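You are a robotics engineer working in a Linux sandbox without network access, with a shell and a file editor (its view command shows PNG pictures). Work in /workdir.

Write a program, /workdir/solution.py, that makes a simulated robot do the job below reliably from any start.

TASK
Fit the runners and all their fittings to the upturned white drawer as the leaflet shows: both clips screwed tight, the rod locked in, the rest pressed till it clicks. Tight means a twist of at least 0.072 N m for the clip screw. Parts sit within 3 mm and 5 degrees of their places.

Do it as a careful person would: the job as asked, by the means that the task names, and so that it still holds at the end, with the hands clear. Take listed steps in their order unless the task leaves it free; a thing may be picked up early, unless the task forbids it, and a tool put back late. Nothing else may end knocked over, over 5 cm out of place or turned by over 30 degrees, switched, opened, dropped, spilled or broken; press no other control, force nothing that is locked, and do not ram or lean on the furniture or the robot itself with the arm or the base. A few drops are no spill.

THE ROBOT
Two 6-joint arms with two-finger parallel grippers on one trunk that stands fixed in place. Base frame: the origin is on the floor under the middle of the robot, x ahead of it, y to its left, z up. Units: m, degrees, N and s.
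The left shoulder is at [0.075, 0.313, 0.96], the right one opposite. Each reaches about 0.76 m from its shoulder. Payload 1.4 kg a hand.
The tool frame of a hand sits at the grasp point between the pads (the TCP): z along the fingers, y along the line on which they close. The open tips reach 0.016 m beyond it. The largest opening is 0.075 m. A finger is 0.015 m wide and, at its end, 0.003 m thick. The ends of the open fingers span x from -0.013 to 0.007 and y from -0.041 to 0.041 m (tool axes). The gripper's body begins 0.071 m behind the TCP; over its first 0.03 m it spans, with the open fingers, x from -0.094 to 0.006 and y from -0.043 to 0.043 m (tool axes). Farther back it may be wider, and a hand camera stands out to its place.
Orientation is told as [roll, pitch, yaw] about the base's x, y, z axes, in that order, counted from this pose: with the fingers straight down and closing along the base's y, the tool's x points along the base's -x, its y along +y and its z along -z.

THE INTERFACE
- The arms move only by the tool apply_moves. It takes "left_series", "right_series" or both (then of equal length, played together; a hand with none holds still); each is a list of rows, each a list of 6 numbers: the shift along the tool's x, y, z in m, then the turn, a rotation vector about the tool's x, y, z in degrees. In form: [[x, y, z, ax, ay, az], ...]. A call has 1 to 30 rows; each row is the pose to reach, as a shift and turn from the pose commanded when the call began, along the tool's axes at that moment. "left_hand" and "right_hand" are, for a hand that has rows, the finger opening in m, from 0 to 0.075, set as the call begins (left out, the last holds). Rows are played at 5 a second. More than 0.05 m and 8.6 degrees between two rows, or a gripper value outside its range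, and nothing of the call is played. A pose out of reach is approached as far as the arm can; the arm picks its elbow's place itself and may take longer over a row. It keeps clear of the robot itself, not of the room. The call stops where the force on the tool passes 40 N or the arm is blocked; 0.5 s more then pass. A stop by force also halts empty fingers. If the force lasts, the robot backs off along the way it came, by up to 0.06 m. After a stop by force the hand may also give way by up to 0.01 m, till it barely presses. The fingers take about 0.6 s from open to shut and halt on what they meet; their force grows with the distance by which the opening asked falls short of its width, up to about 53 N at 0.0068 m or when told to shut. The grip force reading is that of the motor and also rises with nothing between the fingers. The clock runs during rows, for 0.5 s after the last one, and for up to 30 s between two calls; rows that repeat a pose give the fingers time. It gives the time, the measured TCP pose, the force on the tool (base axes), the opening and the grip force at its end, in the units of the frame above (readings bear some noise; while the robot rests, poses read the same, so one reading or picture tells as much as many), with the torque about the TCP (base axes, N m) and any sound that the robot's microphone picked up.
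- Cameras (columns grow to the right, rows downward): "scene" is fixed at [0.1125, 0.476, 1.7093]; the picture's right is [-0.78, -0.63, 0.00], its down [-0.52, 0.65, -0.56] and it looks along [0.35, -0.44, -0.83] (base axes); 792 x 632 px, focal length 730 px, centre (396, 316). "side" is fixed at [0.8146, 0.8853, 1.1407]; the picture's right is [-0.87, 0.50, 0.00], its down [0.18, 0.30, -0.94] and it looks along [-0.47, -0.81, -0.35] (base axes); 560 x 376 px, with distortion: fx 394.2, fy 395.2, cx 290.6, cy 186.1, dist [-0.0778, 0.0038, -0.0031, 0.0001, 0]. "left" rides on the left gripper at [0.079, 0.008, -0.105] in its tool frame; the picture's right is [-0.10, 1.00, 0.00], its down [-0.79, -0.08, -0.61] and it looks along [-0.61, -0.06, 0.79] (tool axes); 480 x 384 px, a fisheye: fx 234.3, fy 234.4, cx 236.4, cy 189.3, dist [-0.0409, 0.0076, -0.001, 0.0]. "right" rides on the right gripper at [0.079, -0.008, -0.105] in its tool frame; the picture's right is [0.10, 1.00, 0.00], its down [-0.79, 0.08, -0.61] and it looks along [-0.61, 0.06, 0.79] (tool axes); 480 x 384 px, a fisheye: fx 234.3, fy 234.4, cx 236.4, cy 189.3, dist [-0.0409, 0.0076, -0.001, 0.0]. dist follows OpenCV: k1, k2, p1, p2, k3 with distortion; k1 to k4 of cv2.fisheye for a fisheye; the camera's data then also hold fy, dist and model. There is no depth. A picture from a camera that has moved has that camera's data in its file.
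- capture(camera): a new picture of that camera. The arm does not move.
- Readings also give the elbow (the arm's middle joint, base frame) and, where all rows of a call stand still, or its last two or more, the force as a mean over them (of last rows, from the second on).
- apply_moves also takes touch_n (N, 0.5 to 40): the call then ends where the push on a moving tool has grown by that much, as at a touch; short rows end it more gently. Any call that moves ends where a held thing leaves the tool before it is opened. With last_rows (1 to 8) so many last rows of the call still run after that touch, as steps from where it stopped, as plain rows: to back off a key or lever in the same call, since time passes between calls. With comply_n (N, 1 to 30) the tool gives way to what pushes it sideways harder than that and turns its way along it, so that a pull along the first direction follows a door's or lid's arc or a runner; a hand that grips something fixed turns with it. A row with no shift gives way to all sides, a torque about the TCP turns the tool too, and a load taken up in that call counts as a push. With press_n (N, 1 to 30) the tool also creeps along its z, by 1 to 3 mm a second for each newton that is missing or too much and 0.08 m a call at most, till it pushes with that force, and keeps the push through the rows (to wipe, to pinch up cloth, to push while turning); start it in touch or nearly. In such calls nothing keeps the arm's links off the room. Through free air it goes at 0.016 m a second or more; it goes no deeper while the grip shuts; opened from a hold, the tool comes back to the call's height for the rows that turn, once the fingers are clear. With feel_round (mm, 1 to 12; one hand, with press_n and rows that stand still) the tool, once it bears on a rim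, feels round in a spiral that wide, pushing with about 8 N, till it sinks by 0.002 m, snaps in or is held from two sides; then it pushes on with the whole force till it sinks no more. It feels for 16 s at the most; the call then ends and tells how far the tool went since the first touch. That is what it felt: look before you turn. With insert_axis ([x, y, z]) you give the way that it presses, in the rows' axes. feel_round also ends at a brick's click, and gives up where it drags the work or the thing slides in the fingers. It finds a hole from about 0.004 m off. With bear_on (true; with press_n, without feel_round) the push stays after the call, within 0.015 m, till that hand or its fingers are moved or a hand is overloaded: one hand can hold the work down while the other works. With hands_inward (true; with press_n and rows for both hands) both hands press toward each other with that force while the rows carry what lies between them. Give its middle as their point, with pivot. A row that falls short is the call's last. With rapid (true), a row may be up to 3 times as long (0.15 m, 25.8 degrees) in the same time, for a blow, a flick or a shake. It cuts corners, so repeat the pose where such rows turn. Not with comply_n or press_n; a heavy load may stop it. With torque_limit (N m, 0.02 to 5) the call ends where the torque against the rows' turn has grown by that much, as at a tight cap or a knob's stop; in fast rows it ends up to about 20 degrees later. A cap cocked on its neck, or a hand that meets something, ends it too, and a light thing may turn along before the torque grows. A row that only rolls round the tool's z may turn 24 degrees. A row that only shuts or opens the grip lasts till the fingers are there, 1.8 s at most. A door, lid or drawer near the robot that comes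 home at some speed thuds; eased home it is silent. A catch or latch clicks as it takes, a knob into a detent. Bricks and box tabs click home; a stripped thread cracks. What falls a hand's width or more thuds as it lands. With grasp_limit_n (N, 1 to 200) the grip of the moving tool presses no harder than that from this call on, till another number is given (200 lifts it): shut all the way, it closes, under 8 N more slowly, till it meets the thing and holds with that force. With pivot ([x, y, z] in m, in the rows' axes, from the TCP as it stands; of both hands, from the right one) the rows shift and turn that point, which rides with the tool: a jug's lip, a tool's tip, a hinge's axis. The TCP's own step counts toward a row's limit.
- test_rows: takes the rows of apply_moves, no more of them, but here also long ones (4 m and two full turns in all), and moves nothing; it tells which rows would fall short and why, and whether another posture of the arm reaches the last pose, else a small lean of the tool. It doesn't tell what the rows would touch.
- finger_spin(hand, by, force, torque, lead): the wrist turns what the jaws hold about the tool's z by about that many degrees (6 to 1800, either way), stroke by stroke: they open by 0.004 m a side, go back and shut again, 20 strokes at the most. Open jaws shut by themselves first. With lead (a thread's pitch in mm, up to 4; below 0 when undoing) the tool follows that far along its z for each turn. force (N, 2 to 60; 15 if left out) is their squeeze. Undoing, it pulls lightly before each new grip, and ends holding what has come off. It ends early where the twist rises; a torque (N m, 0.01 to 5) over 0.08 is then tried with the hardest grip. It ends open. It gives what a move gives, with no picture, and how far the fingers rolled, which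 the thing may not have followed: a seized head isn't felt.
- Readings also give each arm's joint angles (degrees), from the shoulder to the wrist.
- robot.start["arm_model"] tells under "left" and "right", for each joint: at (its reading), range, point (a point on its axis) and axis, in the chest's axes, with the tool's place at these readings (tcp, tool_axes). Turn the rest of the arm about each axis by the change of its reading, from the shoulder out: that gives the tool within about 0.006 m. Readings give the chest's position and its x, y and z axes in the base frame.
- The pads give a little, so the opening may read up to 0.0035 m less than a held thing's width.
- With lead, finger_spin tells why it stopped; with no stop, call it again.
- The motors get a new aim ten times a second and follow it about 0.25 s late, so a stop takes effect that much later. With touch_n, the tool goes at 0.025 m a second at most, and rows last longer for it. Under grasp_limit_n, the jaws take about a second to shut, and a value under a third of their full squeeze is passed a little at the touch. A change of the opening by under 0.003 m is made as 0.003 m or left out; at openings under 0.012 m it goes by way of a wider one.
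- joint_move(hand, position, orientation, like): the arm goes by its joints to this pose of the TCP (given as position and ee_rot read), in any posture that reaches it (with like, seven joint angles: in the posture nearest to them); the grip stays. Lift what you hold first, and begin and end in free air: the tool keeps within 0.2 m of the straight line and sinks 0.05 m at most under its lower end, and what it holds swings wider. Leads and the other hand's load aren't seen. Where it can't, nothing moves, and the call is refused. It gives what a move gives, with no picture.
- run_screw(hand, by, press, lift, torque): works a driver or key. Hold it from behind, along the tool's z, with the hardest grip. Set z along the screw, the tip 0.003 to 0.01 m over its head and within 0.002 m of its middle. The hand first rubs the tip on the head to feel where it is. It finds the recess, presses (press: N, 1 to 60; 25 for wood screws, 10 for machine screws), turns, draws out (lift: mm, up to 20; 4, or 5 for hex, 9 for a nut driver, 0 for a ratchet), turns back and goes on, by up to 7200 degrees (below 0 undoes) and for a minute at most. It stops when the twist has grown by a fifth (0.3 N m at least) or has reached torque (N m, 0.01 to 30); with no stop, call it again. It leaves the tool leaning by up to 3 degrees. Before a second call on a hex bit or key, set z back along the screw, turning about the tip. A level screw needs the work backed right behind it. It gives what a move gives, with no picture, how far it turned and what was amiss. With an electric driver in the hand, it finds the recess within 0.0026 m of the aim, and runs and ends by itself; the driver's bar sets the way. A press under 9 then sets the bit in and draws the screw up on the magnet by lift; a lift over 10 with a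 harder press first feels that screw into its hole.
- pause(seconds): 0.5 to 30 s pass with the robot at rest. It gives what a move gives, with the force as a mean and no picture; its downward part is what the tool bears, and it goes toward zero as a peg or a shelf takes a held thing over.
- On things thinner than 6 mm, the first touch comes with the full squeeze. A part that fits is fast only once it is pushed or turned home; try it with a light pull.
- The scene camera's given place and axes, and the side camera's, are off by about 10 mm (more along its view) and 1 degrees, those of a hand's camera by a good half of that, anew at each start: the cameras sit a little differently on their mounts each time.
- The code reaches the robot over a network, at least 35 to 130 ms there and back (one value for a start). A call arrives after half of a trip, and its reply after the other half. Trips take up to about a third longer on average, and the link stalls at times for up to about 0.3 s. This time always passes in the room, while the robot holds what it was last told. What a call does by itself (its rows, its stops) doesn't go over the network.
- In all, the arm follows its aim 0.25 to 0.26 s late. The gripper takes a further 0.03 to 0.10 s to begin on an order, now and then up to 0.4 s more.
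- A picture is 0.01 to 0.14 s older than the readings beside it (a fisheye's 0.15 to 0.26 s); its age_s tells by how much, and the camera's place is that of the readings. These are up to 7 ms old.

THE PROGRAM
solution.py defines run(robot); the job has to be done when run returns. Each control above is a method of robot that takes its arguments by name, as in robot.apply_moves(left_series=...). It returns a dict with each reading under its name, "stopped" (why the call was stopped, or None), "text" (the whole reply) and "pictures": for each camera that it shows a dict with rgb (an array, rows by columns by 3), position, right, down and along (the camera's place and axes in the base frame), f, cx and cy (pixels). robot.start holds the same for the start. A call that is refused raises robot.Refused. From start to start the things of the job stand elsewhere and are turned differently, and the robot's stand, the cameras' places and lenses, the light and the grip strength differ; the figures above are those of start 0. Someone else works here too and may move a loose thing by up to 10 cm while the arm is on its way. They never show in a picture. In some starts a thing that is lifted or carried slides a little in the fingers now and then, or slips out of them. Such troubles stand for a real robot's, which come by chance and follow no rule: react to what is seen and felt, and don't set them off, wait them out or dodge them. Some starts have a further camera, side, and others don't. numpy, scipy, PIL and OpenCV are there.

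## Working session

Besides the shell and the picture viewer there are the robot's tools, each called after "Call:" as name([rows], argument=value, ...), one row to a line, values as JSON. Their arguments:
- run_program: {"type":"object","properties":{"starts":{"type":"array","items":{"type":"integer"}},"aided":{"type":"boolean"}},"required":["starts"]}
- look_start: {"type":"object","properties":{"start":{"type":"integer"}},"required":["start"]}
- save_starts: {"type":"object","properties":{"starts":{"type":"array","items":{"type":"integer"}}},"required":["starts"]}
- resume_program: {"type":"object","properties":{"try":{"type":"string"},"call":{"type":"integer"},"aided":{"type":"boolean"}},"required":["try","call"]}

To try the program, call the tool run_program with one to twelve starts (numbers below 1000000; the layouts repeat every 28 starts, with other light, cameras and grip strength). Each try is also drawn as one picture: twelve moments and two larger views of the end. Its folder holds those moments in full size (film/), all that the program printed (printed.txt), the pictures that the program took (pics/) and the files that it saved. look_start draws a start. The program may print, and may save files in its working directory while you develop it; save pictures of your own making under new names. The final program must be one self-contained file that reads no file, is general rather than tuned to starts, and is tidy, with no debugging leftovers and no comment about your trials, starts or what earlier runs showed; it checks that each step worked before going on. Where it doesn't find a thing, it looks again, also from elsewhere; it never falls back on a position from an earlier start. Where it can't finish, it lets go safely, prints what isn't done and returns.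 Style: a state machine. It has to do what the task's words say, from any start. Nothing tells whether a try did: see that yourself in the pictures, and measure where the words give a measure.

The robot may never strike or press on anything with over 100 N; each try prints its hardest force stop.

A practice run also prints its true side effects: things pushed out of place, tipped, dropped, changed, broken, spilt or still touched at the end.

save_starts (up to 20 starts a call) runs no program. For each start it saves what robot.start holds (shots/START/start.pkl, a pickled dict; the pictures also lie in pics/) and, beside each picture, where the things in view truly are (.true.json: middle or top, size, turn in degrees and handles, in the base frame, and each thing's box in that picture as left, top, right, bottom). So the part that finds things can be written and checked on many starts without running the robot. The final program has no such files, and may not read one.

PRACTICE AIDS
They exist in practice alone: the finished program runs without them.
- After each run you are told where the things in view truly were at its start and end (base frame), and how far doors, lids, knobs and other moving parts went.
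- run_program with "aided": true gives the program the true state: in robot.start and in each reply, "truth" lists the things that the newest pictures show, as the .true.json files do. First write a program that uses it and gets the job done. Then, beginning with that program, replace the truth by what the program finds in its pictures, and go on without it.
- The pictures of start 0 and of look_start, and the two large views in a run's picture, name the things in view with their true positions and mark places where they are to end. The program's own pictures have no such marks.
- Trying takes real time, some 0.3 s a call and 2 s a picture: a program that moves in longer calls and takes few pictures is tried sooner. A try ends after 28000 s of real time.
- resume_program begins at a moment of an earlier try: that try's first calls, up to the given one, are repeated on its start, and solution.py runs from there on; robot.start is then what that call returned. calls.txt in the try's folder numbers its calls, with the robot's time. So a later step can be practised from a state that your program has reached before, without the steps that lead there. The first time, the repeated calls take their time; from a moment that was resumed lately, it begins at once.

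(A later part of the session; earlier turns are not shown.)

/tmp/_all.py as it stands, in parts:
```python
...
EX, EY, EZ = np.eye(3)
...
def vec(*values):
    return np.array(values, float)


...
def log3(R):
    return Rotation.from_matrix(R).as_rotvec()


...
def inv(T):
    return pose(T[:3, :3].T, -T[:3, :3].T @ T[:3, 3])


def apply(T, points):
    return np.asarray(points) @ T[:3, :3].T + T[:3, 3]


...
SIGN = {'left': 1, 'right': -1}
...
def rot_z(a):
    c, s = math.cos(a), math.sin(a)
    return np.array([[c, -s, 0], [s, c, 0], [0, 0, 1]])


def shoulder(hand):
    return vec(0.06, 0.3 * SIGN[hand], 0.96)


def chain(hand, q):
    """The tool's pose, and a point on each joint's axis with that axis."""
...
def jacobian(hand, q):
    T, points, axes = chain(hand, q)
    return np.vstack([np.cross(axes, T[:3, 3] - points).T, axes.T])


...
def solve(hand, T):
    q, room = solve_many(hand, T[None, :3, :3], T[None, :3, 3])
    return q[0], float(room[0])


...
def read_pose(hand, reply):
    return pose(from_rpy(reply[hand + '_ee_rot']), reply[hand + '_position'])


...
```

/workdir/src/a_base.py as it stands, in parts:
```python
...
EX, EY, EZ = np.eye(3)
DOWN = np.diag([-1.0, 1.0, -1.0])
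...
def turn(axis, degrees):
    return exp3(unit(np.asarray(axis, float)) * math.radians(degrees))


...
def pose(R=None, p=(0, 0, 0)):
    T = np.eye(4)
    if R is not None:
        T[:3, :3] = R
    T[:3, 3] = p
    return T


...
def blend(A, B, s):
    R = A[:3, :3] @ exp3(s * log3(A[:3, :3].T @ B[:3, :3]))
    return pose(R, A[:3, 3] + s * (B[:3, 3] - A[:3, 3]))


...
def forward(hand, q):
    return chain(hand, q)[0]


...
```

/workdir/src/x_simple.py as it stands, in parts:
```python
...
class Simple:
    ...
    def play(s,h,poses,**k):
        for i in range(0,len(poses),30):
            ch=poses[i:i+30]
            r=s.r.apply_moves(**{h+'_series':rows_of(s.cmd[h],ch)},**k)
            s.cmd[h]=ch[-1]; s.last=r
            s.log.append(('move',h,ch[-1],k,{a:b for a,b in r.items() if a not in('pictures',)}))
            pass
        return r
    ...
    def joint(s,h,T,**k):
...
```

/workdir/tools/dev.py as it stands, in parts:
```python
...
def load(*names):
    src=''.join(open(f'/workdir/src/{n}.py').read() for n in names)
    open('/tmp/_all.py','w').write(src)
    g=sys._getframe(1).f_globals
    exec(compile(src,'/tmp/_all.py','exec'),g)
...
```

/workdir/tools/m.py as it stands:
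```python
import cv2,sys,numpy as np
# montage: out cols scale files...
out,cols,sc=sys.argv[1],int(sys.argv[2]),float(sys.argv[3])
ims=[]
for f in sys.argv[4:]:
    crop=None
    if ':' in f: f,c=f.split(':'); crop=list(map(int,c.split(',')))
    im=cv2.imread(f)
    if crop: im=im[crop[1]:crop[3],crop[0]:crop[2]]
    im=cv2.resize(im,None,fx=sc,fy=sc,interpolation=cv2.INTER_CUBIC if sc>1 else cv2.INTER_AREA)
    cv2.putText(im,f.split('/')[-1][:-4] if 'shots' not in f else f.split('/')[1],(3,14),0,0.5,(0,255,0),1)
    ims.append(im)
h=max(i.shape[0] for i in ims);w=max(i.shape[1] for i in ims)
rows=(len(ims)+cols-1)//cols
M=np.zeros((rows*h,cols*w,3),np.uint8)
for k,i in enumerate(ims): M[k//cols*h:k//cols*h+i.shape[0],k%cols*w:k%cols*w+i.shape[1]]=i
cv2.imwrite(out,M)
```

```bash
cd /workdir && cat > tools/c4.py <<'E'
from dev import *
load('a_base')
np.set_printoptions(precision=2)
L=pickle.load(open('runs/010_start10/log.pkl','rb'));D={h:[] for h in SIGN};tag=''
for x in L:
    if x[0]=='note': tag=x[1];continue
    if x[0]!='move' or tag not in('random','steps','dither'):continue
    _,h,T,kw,r=x;q=solve(h,read_pose(h,r))[0];qc=solve(h,T)[0]
    if tag=='random' and h+'_mean force' not in r: continue
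    w=np.r_[r.get(h+'_mean force',r[h+'_ft_force']),r[h+'_moment']]
    D[h].append((q,q-qc,jacobian(h,q),w))
for h in SIGN:
  for name,fn,sl in (('full f',lambda J:np.linalg.inv(J.T)[:3],slice(0,3)),('full m',lambda J:np.linalg.inv(J.T)[3:],slice(3,6)),('pinv f',lambda J:np.linalg.pinv(J[:3].T),slice(0,3)),('pinv m',lambda J:np.linalg.pinv(J[3:].T),slice(3,6)),
     ('3 f',lambda J:np.c_[np.linalg.inv(J[:3,:3].T),np.zeros((3,3))],slice(0,3)),('3 m',lambda J:np.c_[np.zeros((3,3)),np.linalg.inv(J[3:,3:].T)],slice(3,6))):
    X=np.vstack([fn(J)*l for q,l,J,w in D[h]]);y=np.concatenate([w[sl] for q,l,J,w in D[h]])
    k=np.linalg.lstsq(X,y,rcond=None)[0];print(h,name,k,round((X@k-y).std(),3),round(y.std(),3))
# fk model
D=pickle.load(open('v/fk.pkl','rb'))
for hand in SIGN:
    X=[];Y=[];tg=[]
    for s,h,tag,sc,cam,cmd,R,HE,vT in D:
        if h!=hand or sc<0.55 or tag not in('random','steps','dither'):continue
        T=cam@inv(HE);q=solve(h,R)[0];J=jacobian(h,q);lag=q-solve(h,cmd)[0];_,P,A=chain(h,q)
        Z=rot_z(q[0]);B=np.kron(np.eye(2),Z.T)
        e=B@np.r_[(T-R)[:3,3],log3(T[:3,:3]@R[:3,:3].T)]
        p=R[:3,3]-shoulder(h);S=lambda v:np.array([[0,v[2],-v[1]],[-v[2],0,v[0]],[v[1],-v[0],0]])
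        com=apply(R,vec(-0.03,0,-0.1));grav=np.cross(com-P,-EZ)
        F={'world':np.r_[np.eye(3),np.zeros((3,3))],'base':np.r_[S(p),np.eye(3)],'joint':J,'toolp':np.r_[R[:3,:3],np.zeros((3,3))],'toolr':np.r_[np.zeros((3,3)),R[:3,:3]],
           'lag':J*np.tanh(lag/np.radians([.3,1,.8,.6,.5,.5])),'sag':J*(grav*A).sum(1),'armr':np.r_[np.zeros((3,3)),Z],'armp':np.r_[Z,np.zeros((3,3))],'scale':J*q}
        X.append({k:B@v for k,v in F.items()});Y.append(e);tg.append(tag)
    w=np.r_[[1e3]*3,[57.3*4]*3]
    for use in ('world armr','world joint toolp toolr','world joint toolp toolr lag','world joint toolp toolr lag sag','world base joint toolp toolr lag sag','world joint toolp toolr lag sag armr armp','world base joint toolp toolr lag sag armr armp scale'):
        A=np.vstack([np.hstack([x[k] for k in use.split()])*w[:,None] for x in X]);y=np.concatenate([e*w for e in Y])
        k=np.linalg.solve(A.T@A+np.eye(A.shape[1])*0.3**2/0.02**2,A.T@y);r=(A@k-y).reshape(-1,6)[np.array(tg)=='random']
        print(hand,use,r.std(0)/[1,1,1,4,4,4])
        if use.endswith('lag sag'):
            i=0;o=''
            for u in use.split(): n=X[0][u].shape[1];o+=f'{u} {k[i:i+n]*(1e3 if u in("world","toolp","armp") else 57.3)} ';i+=n
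            print('   ',o)
E
python tools/c4.py
```

```text
left full f [35.   43.83 27.92 -7.69 -0.92  1.89] 1.467 3.855
left full m [-4.02  0.13  0.14  2.19  4.49  4.41] 0.032 0.059
left pinv f [ 29.14  29.23 257.37  39.54  13.94  -9.  ] 1.925 3.855
left pinv m [ 1.03  0.13 -1.48 11.77  4.45  8.88] 0.029 0.059
left 3 f [16.88  5.03 86.9   0.    0.    0.  ] 2.325 3.855
left 3 m [ 0.    0.   -0.    4.18  4.74  4.64] 0.03 0.059
right full f [ 35.52  30.89  28.18 -11.57 -13.34   5.29] 1.529 3.29
right full m [-9.42 -0.08 -0.05  2.35  4.57  4.63] 0.031 0.054
right pinv f [ 53.12  28.6  205.83  28.07   9.74  32.25] 1.665 3.29
right pinv m [-0.37 -0.66 -0.74 10.77  4.14 10.09] 0.029 0.054
right 3 f [42.37  6.35 73.2   0.    0.    0.  ] 1.98 3.29
right 3 m [ 0.   -0.   -0.    3.45  4.14  5.05] 0.029 0.054
left world armr [0.61 1.97 2.3  0.28 0.19 0.21]
left world joint toolp toolr [0.64 1.01 0.64 0.27 0.18 0.19]
left world joint toolp toolr lag [0.62 0.63 0.57 0.27 0.16 0.1 ]
left world joint toolp toolr lag sag [0.46 0.48 0.57 0.27 0.13 0.09]
    world [-7.   -0.55 -3.5 ] joint [-0.17 -1.28  0.83 -1.49 -0.71 -0.12] toolp [-0.58  0.27  2.57] toolr [ 0.09  0.09 -0.12] lag [0.21 0.09 0.06 0.07 0.1  0.07] sag [ 0.    2.45 -3.6   5.28  0.03  0.27] 
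left world base joint toolp toolr lag sag [0.41 0.52 0.25 0.07 0.09 0.07]
    world [-8.24 -0.59 -2.79] base [-0.13 -0.99 -0.02] joint [-0.02  0.17 -0.11 -1.55 -0.43 -0.06] toolp [-0.33  0.15  3.3 ] toolr [ 0.09  0.24 -0.06] lag [0.22 0.06 0.04 0.06 0.12 0.08] sag [ 0.    1.54 -0.69  3.57  2.74  0.21] 
left world joint toolp toolr lag sag armr armp [0.41 0.49 0.54 0.26 0.13 0.08]
left world base joint toolp toolr lag sag armr armp scale [0.37 0.49 0.21 0.06 0.09 0.07]
right world armr [2.21 5.22 2.29 0.61 0.6  0.18]
right world joint toolp toolr [0.82 0.96 1.01 0.23 0.25 0.18]
right world joint toolp toolr lag [0.78 0.68 0.89 0.23 0.22 0.1 ]
right world joint toolp toolr lag sag [0.58 0.47 0.65 0.23 0.18 0.1 ]
    world [ 15.56   2.91 -11.12] joint [-0.24 -1.94  0.55  4.69 -0.03 -1.01] toolp [-1.23 -0.45  6.72] toolr [-0.03  0.58 -1.01] lag [ 0.23  0.1  -0.03  0.11  0.05  0.08] sag [ 0.    2.85 -3.81  7.96  0.42  0.66] 
right world base joint toolp toolr lag sag [0.58 0.43 0.39 0.09 0.12 0.07]
    world [14.92  2.95 -9.24] base [-0.2  -0.86 -0.16] joint [-0.16 -0.89  0.06  4.47 -0.32 -1.03] toolp [-1.19 -0.46  7.55] toolr [-0.06  0.59 -1.03] lag [0.24 0.11 0.   0.12 0.16 0.09] sag [ 0.    2.65 -1.72  7.08  2.46  0.58] 
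right world joint toolp toolr lag sag armr armp [0.47 0.39 0.45 0.22 0.16 0.07]
right world base joint toolp toolr lag sag armr armp scale [0.48 0.34 0.24 0.07 0.11 0.07]
```

```bash
cd /workdir
python - <<'E'
import json
seen={}
for s in range(28):
    for t in json.load(open(f'/workdir/shots/{s}/pics/000_scene.true.json'))['things']:
        if t['foot_top_z'][0]>0.727 and t['tilt']<10: seen.setdefault(t['name'],set()).add(tuple(t['foot_top_z']))
for k,v in seen.items(): print(k,v)
E
python tools/m.py v/a.png 4 0.6 shots/{1,2,3,5,7,9,12,14,17,20,22,26}/pics/000_scene.png
```

```text
left locking clip {(0.732, 0.75)}
right locking clip {(0.732, 0.75)}
pinion rod {(0.744, 0.767)}
clip screw {(0.728, 0.75)}
height wheel {(0.731, 0.748)}
left runner {(0.732, 0.776)}
soft close damper {(0.732, 0.754)}
rod lock {(0.733, 0.747)}
release lever {(0.731, 0.756)}
right runner {(0.732, 0.776)}
white rod bearing {(0.732, 0.76)}
end buffer {(0.731, 0.752)}
```

View /workdir/v/a.png

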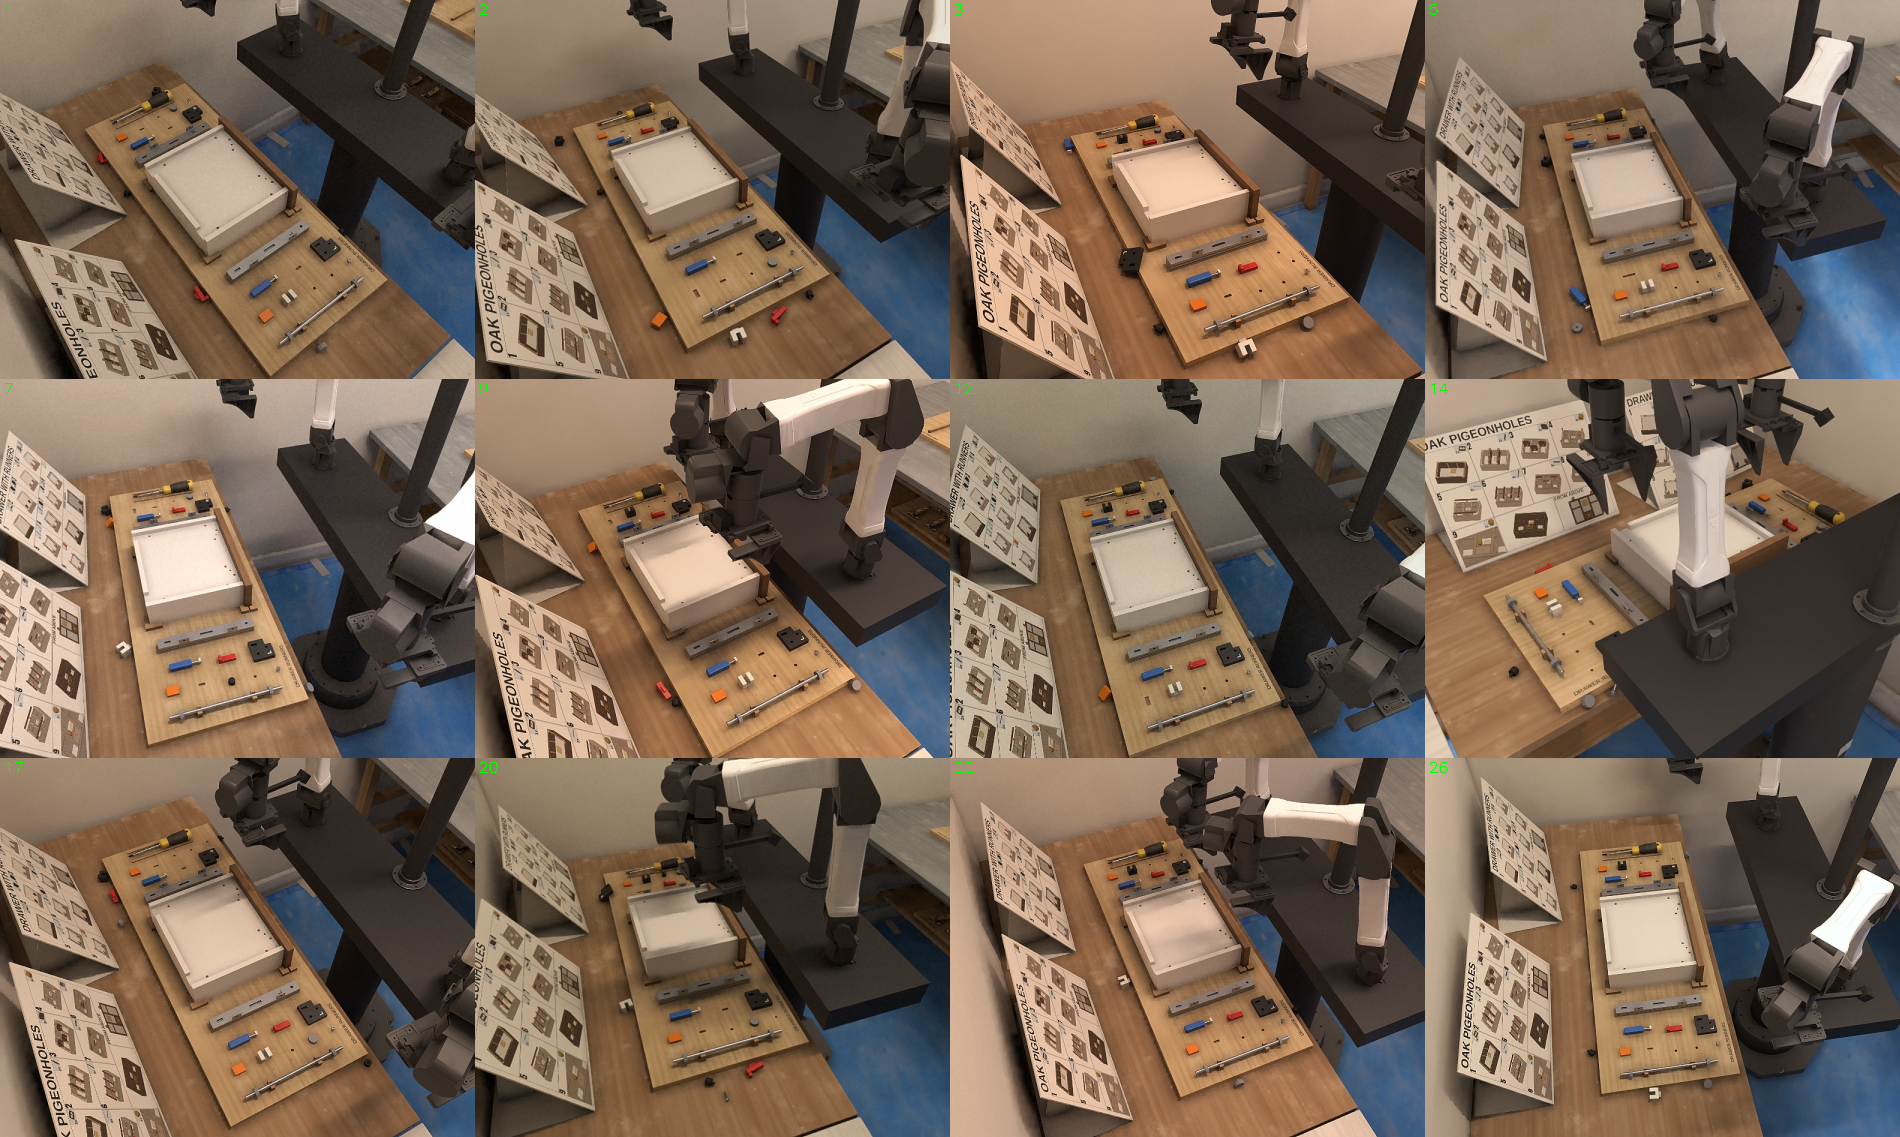

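```bash
cd /workdir && cat > src/x_fric2.py <<'E'
def run(robot):
    S=Simple(robot);rng=np.random.default_rng(1);out=[]
    b=np.radians([0.35,1.2,0.9,0.7,0.55,0.6])*vec(1,-1,1,-1,1,1)
    V={'none':[0,0],'fast12':[a*(-1)**i for i,a in enumerate(np.linspace(3,1,12))],'fast12lo':[a*(-1)**i for i,a in enumerate(np.linspace(2,1,12))],'fast20':[a*(-1)**i for i,a in enumerate(np.linspace(2.4,1,20))],
       'fast8':[a*(-1)**i for i,a in enumerate(np.linspace(2.4,1.2,8))],
       'slow6':[a*(-1)**i for i,a in enumerate(np.linspace(1.5,0.7,6)) for _ in(0,1)],'slow12':[a*(-1)**i for i,a in enumerate(np.linspace(1.5,0.6,12)) for _ in(0,1)],
       'flat12':[1.5*(-1)**i for i in range(12)]}
    for h,T in(('left',pose(DOWN,[0.42,0.2,0.9])),('right',pose(turn(EY,-15)@turn(EZ,60)@DOWN,[0.33,-0.3,0.88]))):
        S.joint(h,T);q=solve(h,T)[0]
        for name,A in V.items():
            E=[]
            for k in range(6):
                S.joint(h,forward(h,q+np.radians(rng.choice([-2.5,2.5],6))*vec(1,0.8,0.8,1,1,1)))
                r=S.play(h,[T]+[forward(h,q+b*a) for a in A]+[T])
                R=read_pose(h,r);E.append(np.r_[np.degrees(solve(h,R)[0]-q),(R-T)[:3,3]*1e3])
            E=np.array(E);out.append(f'{h} {name} mean {E.mean(0).round(2)} sd {E.std(0).round(2)}'.replace('\n',''))
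        S.joint(h,pose(DOWN,[0.25,0.45*SIGN[h],0.95]))
    open('out.txt','w').write('\n'.join(out))
E
cat src/a_base.py src/x_simple.py src/x_fric2.py > solution.py
```

```text
(no output)
```

Call:
run_program(starts=[16], aided=true)

```text
start 16: the program crashed; ended at 197 s after 91 calls; force stops 0; side effects: none; picture: runs/011_start16/film.png
truly, at the start (base frame, m): left locking clip middle [0.288, 0.17, 0.741], turned -90.0 degrees; right locking clip middle [0.288, -0.4, 0.741], turned -90.0 degrees; pinion rod middle [0.403, 0.28, 0.756], turned 0.0 degrees; clip screw middle [0.268, 0.23, 0.739], turned -90.0 degrees; release lever middle [0.372, 0.17, 0.743], turned -90.0 degrees; height wheel middle [0.26, 0.328, 0.731], turned -176.0 degrees; left runner middle [0.403, 0.097, 0.754], turned -90.0 degrees; end buffer middle [0.435, 0.342, 0.728], turned -160.0 degrees; soft close damper middle [0.469, 0.16, 0.743], turned -90.0 degrees; white rod bearing middle [0.443, 0.215, 0.746], turned -90.0 degrees; rod lock middle [0.508, 0.215, 0.74], turned -90.0 degrees; clip screw middle [0.268, -0.46, 0.739], turned -90.0 degrees; release lever middle [0.372, -0.4, 0.743], turned -90.0 degrees; height wheel middle [0.619, -0.39, 0.728], turned 1.0 degrees; right runner middle [0.403, -0.327, 0.754], turned -90.0 degrees; end buffer middle [0.21, -0.474, 0.728], turned -67.0 degrees
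truly, at the end (base frame, m): left locking clip middle [0.288, 0.17, 0.741], turned -90.0 degrees; right locking clip middle [0.288, -0.4, 0.741], turned -90.0 degrees; pinion rod middle [0.403, 0.28, 0.756], turned 0.0 degrees; clip screw middle [0.268, 0.23, 0.739], turned -90.0 degrees; release lever middle [0.372, 0.17, 0.743], turned -90.0 degrees; height wheel middle [0.26, 0.328, 0.731], turned -176.0 degrees; left runner middle [0.403, 0.097, 0.754], turned -90.0 degrees; end buffer middle [0.435, 0.342, 0.728], turned -160.0 degrees; soft close damper middle [0.469, 0.16, 0.743], turned -90.0 degrees; white rod bearing middle [0.443, 0.215, 0.746], turned -90.0 degrees; rod lock middle [0.508, 0.215, 0.74], turned -90.0 degrees; clip screw middle [0.268, -0.46, 0.739], turned -90.0 degrees; release lever middle [0.372, -0.4, 0.743], turned -90.0 degrees; height wheel middle [0.619, -0.39, 0.728], turned 1.0 degrees; right runner middle [0.403, -0.327, 0.754], turned -90.0 degrees; end buffer middle [0.21, -0.474, 0.728], turned -67.0 degrees
Traceback (most recent call last):
  File "solution.py", line 218, in run
    r=S.play(h,[T]+[forward(h,q+b*a) for a in A]+[T])
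  File "solution.py", line 183, in play
    r=s.r.apply_moves(**{h+'_series':rows_of(s.cmd[h],ch)},**k)
Refused: row 1 steps farther than a row can; nothing moved
```

```bash
cd /workdir; cat runs/011_start16/out.txt | tr -s ' '
```

```text
cat: runs/011_start16/out.txt: No such file or directory
```

```bash
cd /workdir && python - <<'E'
s=open('src/x_fric2.py').read()
s=s.replace("S.play(h,[T]+[forward","S.play(h,[blend(S.cmd[h],T,0.5),T]+[forward")
s=s.replace("        for name,A in V.items():","        for name,A in list(V.items())[int(os.getcwd().split('start')[1])%8:][:1]:").replace("def run","import os\ndef run")
s=s.replace("for k in range(6)","for k in range(8)").replace("open('out.txt','w').write('\\n'.join(out))","open('out.txt','w').write('\\n'.join(out)+'\\n')")
s=s.replace("np.linspace(3,1,12)","np.linspace(2.2,1.4,12)").replace("np.linspace(2.4,1,20)","np.linspace(2.2,1,20)").replace("np.linspace(2.4,1.2,8)","np.linspace(2.2,1.2,8)")
open('src/x_fric2.py','w').write(s)
E
cat src/a_base.py src/x_simple.py src/x_fric2.py > solution.py
```

```text
(no output)
```

Call:
run_program(starts=[1,2,3,4,5,6,7], aided=true)

```text
start 1: the program ran to its end; ended at 82 s after 36 calls; force stops 0; side effects: none; picture: runs/012_start1/film.png
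truly, at the start (base frame, m): left locking clip middle [0.388, 0.22, 0.741], turned -90.0 degrees; right locking clip middle [0.388, -0.35, 0.741], turned -90.0 degrees; pinion rod middle [0.503, 0.33, 0.756], turned 0.0 degrees; clip screw middle [0.368, 0.28, 0.739], turned -90.0 degrees; release lever middle [0.692, 0.131, 0.727], turned -10.0 degrees; height wheel middle [0.553, 0.381, 0.731], turned 175.0 degrees; left runner middle [0.503, 0.147, 0.754], turned -90.0 degrees; end buffer middle [0.316, 0.209, 0.728], turned -178.0 degrees; soft close damper middle [0.569, 0.21, 0.743], turned -90.0 degrees; white rod bearing middle [0.543, 0.265, 0.746], turned -90.0 degrees; rod lock middle [0.608, 0.265, 0.74], turned -90.0 degrees; release lever middle [0.687, -0.373, 0.727], turned -20.0 degrees; height wheel middle [0.423, -0.41, 0.739], turned -90.0 degrees; right runner middle [0.503, -0.277, 0.754], turned -90.0 degrees; end buffer middle [0.69, -0.217, 0.728], turned -108.0 degrees; soft close damper middle [0.568, -0.34, 0.743], turned -90.0 degrees
truly, at the end (base frame, m): left locking clip middle [0.388, 0.22, 0.741], turned -90.0 degrees; right locking clip middle [0.388, -0.35, 0.741], turned -90.0 degrees; pinion rod middle [0.503, 0.33, 0.756], turned 0.0 degrees; clip screw middle [0.368, 0.28, 0.739], turned -90.0 degrees; release lever middle [0.692, 0.131, 0.727], turned -10.0 degrees; height wheel middle [0.553, 0.381, 0.731], turned 175.0 degrees; left runner middle [0.503, 0.147, 0.754], turned -90.0 degrees; end buffer middle [0.316, 0.209, 0.728], turned -178.0 degrees; soft close damper middle [0.569, 0.21, 0.743], turned -90.0 degrees; white rod bearing middle [0.543, 0.265, 0.746], turned -90.0 degrees; rod lock middle [0.608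, 0.265, 0.74], turned -90.0 degrees; release lever middle [0.687, -0.373, 0.727], turned -20.0 degrees; height wheel middle [0.423, -0.41, 0.739], turned -90.0 degrees; right runner middle [0.503, -0.277, 0.754], turned -90.0 degrees; end buffer middle [0.69, -0.217, 0.728], turned -108.0 degrees; soft close damper middle [0.568, -0.34, 0.743], turned -90.0 degrees

start 2: the program ran to its end; ended at 79 s after 36 calls; force stops 0; side effects: none; picture: runs/012_start2/film.png
truly, at the start (base frame, m): left locking clip middle [0.338, 0.27, 0.741], turned -90.0 degrees; right locking clip middle [0.338, -0.3, 0.741], turned -90.0 degrees; pinion rod middle [0.453, 0.38, 0.756], turned 0.0 degrees; clip screw middle [0.318, 0.33, 0.739], turned -90.0 degrees; release lever middle [0.43, 0.437, 0.727], turned -88.0 degrees; height wheel middle [0.373, 0.33, 0.739], turned -90.0 degrees; left runner middle [0.453, 0.197, 0.754], turned -90.0 degrees; end buffer middle [0.346, 0.432, 0.728], turned -115.0 degrees; soft close damper middle [0.519, 0.26, 0.743], turned -90.0 degrees; white rod bearing middle [0.529, 0.436, 0.731], turned -140.0 degrees; rod lock middle [0.651, 0.329, 0.727], turned -61.0 degrees; clip screw middle [0.318, -0.36, 0.739], turned -90.0 degrees; release lever middle [0.422, -0.3, 0.743], turned -90.0 degrees; height wheel middle [0.461, -0.468, 0.731], turned 2.0 degrees; right runner middle [0.453, -0.227, 0.754], turned -90.0 degrees; end buffer middle [0.639, -0.11, 0.728], turned -7.0 degrees
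truly, at the end (base frame, m): left locking clip middle [0.338, 0.27, 0.741], turned -90.0 degrees; right locking clip middle [0.338, -0.3, 0.741], turned -90.0 degrees; pinion rod middle [0.453, 0.38, 0.756], turned 0.0 degrees; clip screw middle [0.318, 0.33, 0.739], turned -90.0 degrees; release lever middle [0.43, 0.437, 0.727], turned -88.0 degrees; height wheel middle [0.373, 0.33, 0.739], turned -90.0 degrees; left runner middle [0.453, 0.197, 0.754], turned -90.0 degrees; end buffer middle [0.346, 0.432, 0.728], turned -115.0 degrees; soft close damper middle [0.519, 0.26, 0.743], turned -90.0 degrees; white rod bearing middle [0.529, 0.436, 0.731], turned -140.0 degrees; rod lock middle [0.651, 0.329, 0.727], turned -61.0 degrees; clip screw middle [0.318, -0.36, 0.739], turned -90.0 degrees; release lever middle [0.422, -0.3, 0.743], turned -90.0 degrees; height wheel middle [0.461, -0.468, 0.731], turned 2.0 degrees; right runner middle [0.453, -0.227, 0.754], turned -90.0 degrees; end buffer middle [0.639, -0.11, 0.728], turned -7.0 degrees

start 3: the program ran to its end; ended at 105 s after 36 calls; force stops 0; side effects: none; picture: runs/012_start3/film.png
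truly, at the start (base frame, m): left locking clip middle [0.684, 0.045, 0.738], turned 55.0 degrees; right locking clip middle [0.388, -0.4, 0.741], turned -90.0 degrees; pinion rod middle [0.503, 0.28, 0.756], turned 0.0 degrees; clip screw middle [0.368, 0.23, 0.739], turned -90.0 degrees; release lever middle [0.472, 0.17, 0.743], turned -90.0 degrees; height wheel middle [0.436, 0.324, 0.728], turned -152.0 degrees; left runner middle [0.503, 0.097, 0.754], turned -90.0 degrees; end buffer middle [0.692, 0.222, 0.728], turned 124.0 degrees; soft close damper middle [0.569, 0.16, 0.743], turned -90.0 degrees; white rod bearing middle [0.57, 0.327, 0.736], turned 89.0 degrees; rod lock middle [0.608, 0.215, 0.74], turned -90.0 degrees; release lever middle [0.472, -0.4, 0.743], turned -90.0 degrees; height wheel middle [0.423, -0.46, 0.739], turned -90.0 degrees; right runner middle [0.503, -0.327, 0.754], turned -90.0 degrees; end buffer middle [0.414, -0.56, 0.731], turned -92.0 degrees; soft close damper middle [0.692, -0.504, 0.728], turned 137.0 degrees
truly, at the end (base frame, m): left locking clip middle [0.684, 0.045, 0.738], turned 55.0 degrees; right locking clip middle [0.388, -0.4, 0.741], turned -90.0 degrees; pinion rod middle [0.503, 0.28, 0.756], turned 0.0 degrees; clip screw middle [0.368, 0.23, 0.739], turned -90.0 degrees; release lever middle [0.472, 0.17, 0.743], turned -90.0 degrees; height wheel middle [0.436, 0.324, 0.728], turned -152.0 degrees; left runner middle [0.503, 0.097, 0.754], turned -90.0 degrees; end buffer middle [0.692, 0.222, 0.728], turned 124.0 degrees; soft close damper middle [0.569, 0.16, 0.743], turned -90.0 degrees; white rod bearing middle [0.57, 0.327, 0.736], turned 89.0 degrees; rod lock middle [0.608, 0.215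, 0.74], turned -90.0 degrees; release lever middle [0.472, -0.4, 0.743], turned -90.0 degrees; height wheel middle [0.423, -0.46, 0.739], turned -90.0 degrees; right runner middle [0.503, -0.327, 0.754], turned -90.0 degrees; soft close damper middle [0.692, -0.504, 0.728], turned 137.0 degrees; black rod bearing middle [0.543, -0.445, 0.746], turned -90.0 degrees

start 4: the program ran to its end; ended at 67 s after 36 calls; force stops 0; side effects: none; picture: runs/012_start4/film.png
truly, at the start (base frame, m): left locking clip middle [0.238, 0.17, 0.741], turned -90.0 degrees; right locking clip middle [0.238, -0.4, 0.741], turned -90.0 degrees; pinion rod middle [0.353, 0.28, 0.756], turned 0.0 degrees; clip screw middle [0.218, 0.23, 0.739], turned -90.0 degrees; release lever middle [0.322, 0.17, 0.743], turned -90.0 degrees; height wheel middle [0.273, 0.23, 0.739], turned -90.0 degrees; left runner middle [0.353, 0.097, 0.754], turned -90.0 degrees; end buffer middle [0.418, 0.329, 0.728], turned 139.0 degrees; soft close damper middle [0.419, 0.16, 0.743], turned -90.0 degrees; white rod bearing middle [0.544, 0.117, 0.731], turned -5.0 degrees; rod lock middle [0.458, 0.215, 0.74], turned -90.0 degrees; clip screw middle [0.218, -0.46, 0.739], turned -90.0 degrees; release lever middle [0.322, -0.4, 0.743], turned -90.0 degrees; height wheel middle [0.273, -0.46, 0.739], turned -90.0 degrees; right runner middle [0.353, -0.327, 0.754], turned -90.0 degrees; end buffer middle [0.207, -0.56, 0.731], turned -96.0 degrees
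truly, at the end (base frame, m): left locking clip middle [0.238, 0.17, 0.741], turned -90.0 degrees; right locking clip middle [0.238, -0.4, 0.741], turned -90.0 degrees; pinion rod middle [0.353, 0.28, 0.756], turned 0.0 degrees; clip screw middle [0.218, 0.23, 0.739], turned -90.0 degrees; release lever middle [0.322, 0.17, 0.743], turned -90.0 degrees; height wheel middle [0.273, 0.23, 0.739], turned -90.0 degrees; left runner middle [0.353, 0.097, 0.754], turned -90.0 degrees; end buffer middle [0.418, 0.329, 0.728], turned 139.0 degrees; soft close damper middle [0.419, 0.16, 0.743], turned -90.0 degrees; white rod bearing middle [0.544, 0.117, 0.731], turned -5.0 degrees; rod lock middle [0.458, 0.215, 0.74], turned -90.0 degrees; clip screw middle [0.218, -0.46, 0.739], turned -90.0 degrees; release lever middle [0.322, -0.4, 0.743], turned -90.0 degrees; height wheel middle [0.273, -0.46, 0.739], turned -90.0 degrees; right runner middle [0.353, -0.327, 0.754], turned -90.0 degrees; end buffer middle [0.207, -0.56, 0.731], turned -96.0 degrees

start 5: the program ran to its end; ended at 79 s after 36 calls; force stops 0; side effects: none; picture: runs/012_start5/film.png
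truly, at the start (base frame, m): left locking clip middle [0.338, 0.32, 0.741], turned -90.0 degrees; right locking clip middle [0.338, -0.25, 0.741], turned -90.0 degrees; pinion rod middle [0.453, 0.431, 0.756], turned 0.0 degrees; clip screw middle [0.318, 0.38, 0.739], turned -90.0 degrees; release lever middle [0.422, 0.32, 0.743], turned -90.0 degrees; height wheel middle [0.669, 0.41, 0.728], turned 94.0 degrees; left runner middle [0.453, 0.247, 0.754], turned -90.0 degrees; end buffer middle [0.374, 0.479, 0.728], turned 130.0 degrees; soft close damper middle [0.645, 0.333, 0.728], turned 178.0 degrees; white rod bearing middle [0.493, 0.365, 0.746], turned -90.0 degrees; rod lock middle [0.558, 0.365, 0.74], turned -90.0 degrees; release lever middle [0.422, -0.25, 0.743], turned -90.0 degrees; height wheel middle [0.269, -0.332, 0.728], turned -14.0 degrees; right runner middle [0.453, -0.177, 0.754], turned -90.0 degrees; end buffer middle [0.64, -0.348, 0.728], turned 113.0 degrees; soft close damper middle [0.518, -0.24, 0.743], turned -90.0 degrees
truly, at the end (base frame, m): left locking clip middle [0.338, 0.32, 0.741], turned -90.0 degrees; right locking clip middle [0.338, -0.25, 0.741], turned -90.0 degrees; pinion rod middle [0.453, 0.431, 0.756], turned 0.0 degrees; clip screw middle [0.318, 0.38, 0.739], turned -90.0 degrees; release lever middle [0.422, 0.32, 0.743], turned -90.0 degrees; height wheel middle [0.669, 0.41, 0.728], turned 94.0 degrees; left runner middle [0.453, 0.247, 0.754], turned -90.0 degrees; end buffer middle [0.374, 0.479, 0.728], turned 130.0 degrees; soft close damper middle [0.645, 0.333, 0.728], turned 178.0 degrees; white rod bearing middle [0.493, 0.365, 0.746], turned -90.0 degrees; rod lock middle [0.558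, 0.365, 0.74], turned -90.0 degrees; release lever middle [0.422, -0.25, 0.743], turned -90.0 degrees; height wheel middle [0.269, -0.332, 0.728], turned -14.0 degrees; right runner middle [0.453, -0.177, 0.754], turned -90.0 degrees; end buffer middle [0.64, -0.348, 0.728], turned 113.0 degrees; soft close damper middle [0.518, -0.24, 0.743], turned -90.0 degrees

start 6: the program ran to its end; ended at 117 s after 36 calls; force stops 0; side effects: none; picture: runs/012_start6/film.png
truly, at the start (base frame, m): left locking clip middle [0.388, 0.27, 0.741], turned -90.0 degrees; right locking clip middle [0.388, -0.3, 0.741], turned -90.0 degrees; pinion rod middle [0.503, 0.38, 0.756], turned 0.0 degrees; clip screw middle [0.368, 0.33, 0.739], turned -90.0 degrees; release lever middle [0.472, 0.27, 0.743], turned -90.0 degrees; height wheel middle [0.423, 0.33, 0.739], turned -90.0 degrees; left runner middle [0.503, 0.197, 0.754], turned -90.0 degrees; end buffer middle [0.367, 0.426, 0.728], turned 109.0 degrees; soft close damper middle [0.569, 0.26, 0.743], turned -90.0 degrees; white rod bearing middle [0.313, 0.394, 0.731], turned 178.0 degrees; rod lock middle [0.608, 0.315, 0.74], turned -90.0 degrees; release lever middle [0.472, -0.3, 0.743], turned -90.0 degrees; height wheel middle [0.691, -0.189, 0.728], turned -16.0 degrees; right runner middle [0.503, -0.227, 0.754], turned -90.0 degrees; end buffer middle [0.71, -0.323, 0.728], turned -78.0 degrees; soft close damper middle [0.568, -0.29, 0.743], turned -90.0 degrees
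truly, at the end (base frame, m): left locking clip middle [0.388, 0.27, 0.741], turned -90.0 degrees; right locking clip middle [0.388, -0.3, 0.741], turned -90.0 degrees; pinion rod middle [0.503, 0.38, 0.756], turned 0.0 degrees; clip screw middle [0.368, 0.33, 0.739], turned -90.0 degrees; release lever middle [0.472, 0.27, 0.743], turned -90.0 degrees; height wheel middle [0.423, 0.33, 0.739], turned -90.0 degrees; left runner middle [0.503, 0.197, 0.754], turned -90.0 degrees; end buffer middle [0.367, 0.426, 0.728], turned 109.0 degrees; soft close damper middle [0.569, 0.26, 0.743], turned -90.0 degrees; white rod bearing middle [0.313, 0.394, 0.731], turned 178.0 degrees; rod lock middle [0.608, 0.315, 0.74], turned -90.0 degrees; release lever middle [0.472, -0.3, 0.743], turned -90.0 degrees; height wheel middle [0.691, -0.189, 0.728], turned -16.0 degrees; right runner middle [0.503, -0.227, 0.754], turned -90.0 degrees; end buffer middle [0.71, -0.323, 0.728], turned -78.0 degrees; soft close damper middle [0.568, -0.29, 0.743], turned -90.0 degrees

start 7: the program ran to its end; ended at 79 s after 36 calls; force stops 0; side effects: none; picture: runs/012_start7/film.png
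truly, at the start (base frame, m): left locking clip middle [0.438, 0.22, 0.741], turned -90.0 degrees; right locking clip middle [0.438, -0.35, 0.741], turned -90.0 degrees; pinion rod middle [0.553, 0.33, 0.756], turned 0.0 degrees; clip screw middle [0.418, 0.28, 0.739], turned -90.0 degrees; release lever middle [0.522, 0.22, 0.743], turned -90.0 degrees; height wheel middle [0.368, 0.337, 0.728], turned 129.0 degrees; left runner middle [0.553, 0.147, 0.754], turned -90.0 degrees; end buffer middle [0.528, 0.28, 0.741], turned -90.0 degrees; soft close damper middle [0.619, 0.21, 0.743], turned -90.0 degrees; white rod bearing middle [0.748, 0.117, 0.731], turned 70.0 degrees; rod lock middle [0.658, 0.265, 0.74], turned -90.0 degrees; release lever middle [0.522, -0.35, 0.743], turned -90.0 degrees; height wheel middle [0.473, -0.41, 0.739], turned -90.0 degrees; right runner middle [0.553, -0.277, 0.754], turned -90.0 degrees; end buffer middle [0.367, -0.329, 0.728], turned 77.0 degrees; soft close damper middle [0.618, -0.34, 0.743], turned -90.0 degrees
truly, at the end (base frame, m): left locking clip middle [0.438, 0.22, 0.741], turned -90.0 degrees; right locking clip middle [0.438, -0.35, 0.741], turned -90.0 degrees; pinion rod middle [0.553, 0.33, 0.756], turned 0.0 degrees; clip screw middle [0.418, 0.28, 0.739], turned -90.0 degrees; release lever middle [0.522, 0.22, 0.743], turned -90.0 degrees; height wheel middle [0.368, 0.337, 0.728], turned 129.0 degrees; left runner middle [0.553, 0.147, 0.754], turned -90.0 degrees; end buffer middle [0.528, 0.28, 0.741], turned -90.0 degrees; soft close damper middle [0.619, 0.21, 0.743], turned -90.0 degrees; white rod bearing middle [0.748, 0.117, 0.731], turned 70.0 degrees; rod lock middle [0.658, 0.265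, 0.74], turned -90.0 degrees; release lever middle [0.522, -0.35, 0.743], turned -90.0 degrees; height wheel middle [0.473, -0.41, 0.739], turned -90.0 degrees; right runner middle [0.553, -0.277, 0.754], turned -90.0 degrees; end buffer middle [0.367, -0.329, 0.728], turned 77.0 degrees; soft close damper middle [0.618, -0.34, 0.743], turned -90.0 degrees
```

```bash
cd /workdir; cat runs/012_start*/out.txt | tr -s ' '; ls -l --time-style=full-iso runs/012_start*/out.txt | cut -c30-
```

```text
left fast12 mean [ 0.08 -0.16 0.27 -0.12 -0.13 0.05 -0.41 1.04 -0.14] sd [0.07 0.21 0.24 0.12 0.09 0.1 0.64 0.42 0.9 ]
right fast12 mean [-0.05 0.18 0.12 -0.02 -0.13 0.06 -0.99 0.04 -1.44] sd [0.16 0.11 0.1 0.08 0.2 0.1 0.72 0.87 0.21]
left fast12lo mean [ 0.03 -0.02 0.27 -0.09 -0.12 0.05 -0.76 0.75 -0.94] sd [0.09 0.33 0.05 0.15 0.26 0.26 0.83 0.95 2.08]
right fast12lo mean [-0.04 0.06 0.42 -0.09 -0.16 0.2 -2.36 -0. -2.25] sd [0.08 0.09 0.18 0.22 0.31 0.12 1.06 0.97 0.7 ]
left fast20 mean [ 0.07 -0.14 0.27 -0. -0.19 0.02 -0.86 1.26 -0.13] sd [0.06 0.23 0.12 0.07 0.25 0.05 0.76 0.9 1.44]
right fast20 mean [-0.03 0.19 0.16 -0.03 -0.14 -0.04 -1.11 0.09 -1.63] sd [0.09 0.08 0.11 0.11 0.22 0.08 0.7 0.99 0.69]
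left fast8 mean [ 0.12 -0.07 0.22 0.1 -0.1 0.07 -1.12 1.41 -0.33] sd [0.1 0.24 0.22 0.14 0.2 0.28 0.75 0.94 1.29]
right fast8 mean [ 0.06 0.09 0.31 -0. -0.06 0.14 -2.04 0.24 -1.84] sd [0.18 0.15 0.14 0.18 0.23 0.19 0.64 1.18 0.72]
left slow6 mean [-0. -0.06 0.23 -0.05 0.03 0.15 -0.85 0.22 -0.51] sd [0.08 0.17 0.25 0.12 0.1 0.15 0.85 0.4 1.41]
right slow6 mean [-0.07 0.09 0.2 -0.03 -0.1 -0.07 -1.2 -0.25 -1.35] sd [0.13 0.16 0.12 0.11 0.08 0.1 0.8 0.47 0.69]
left slow12 mean [ 0.07 0.12 0.17 0.02 -0.01 0.09 -0.9 0.8 -1.34] sd [0.03 0.1 0.17 0.08 0.04 0.07 0.58 0.21 0.77]
right slow12 mean [ 0.09 0.26 0.15 -0.04 -0.01 0. -1.1 0.26 -1.81] sd [0.08 0.11 0.1 0.04 0.09 0.08 0.42 0.25 0.23]
left flat12 mean [ 0.06 0.13 0.04 0.01 -0.16 -0.04 -0.15 0.89 -1. ] sd [0.11 0.44 0.14 0.06 0.24 0.15 0.97 0.84 2.58]
right flat12 mean [-0.03 0.2 0.18 0.1 -0.15 0.16 -1.89 0.05 -1.88] sd [0.03 0.11 0.17 0.31 0.15 0.15 1.36 0.64 0.69]
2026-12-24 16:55:49.662975445 +0000 runs/012_start1/out.txt
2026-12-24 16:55:50.014052998 +0000 runs/012_start2/out.txt
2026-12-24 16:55:29.429642315 +0000 runs/012_start3/out.txt
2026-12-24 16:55:07.338200886 +0000 runs/012_start4/out.txt
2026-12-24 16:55:12.252951630 +0000 runs/012_start5/out.txt
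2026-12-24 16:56:04.354446417 +0000 runs/012_start6/out.txt
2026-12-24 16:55:22.500144869 +0000 runs/012_start7/out.txt
```

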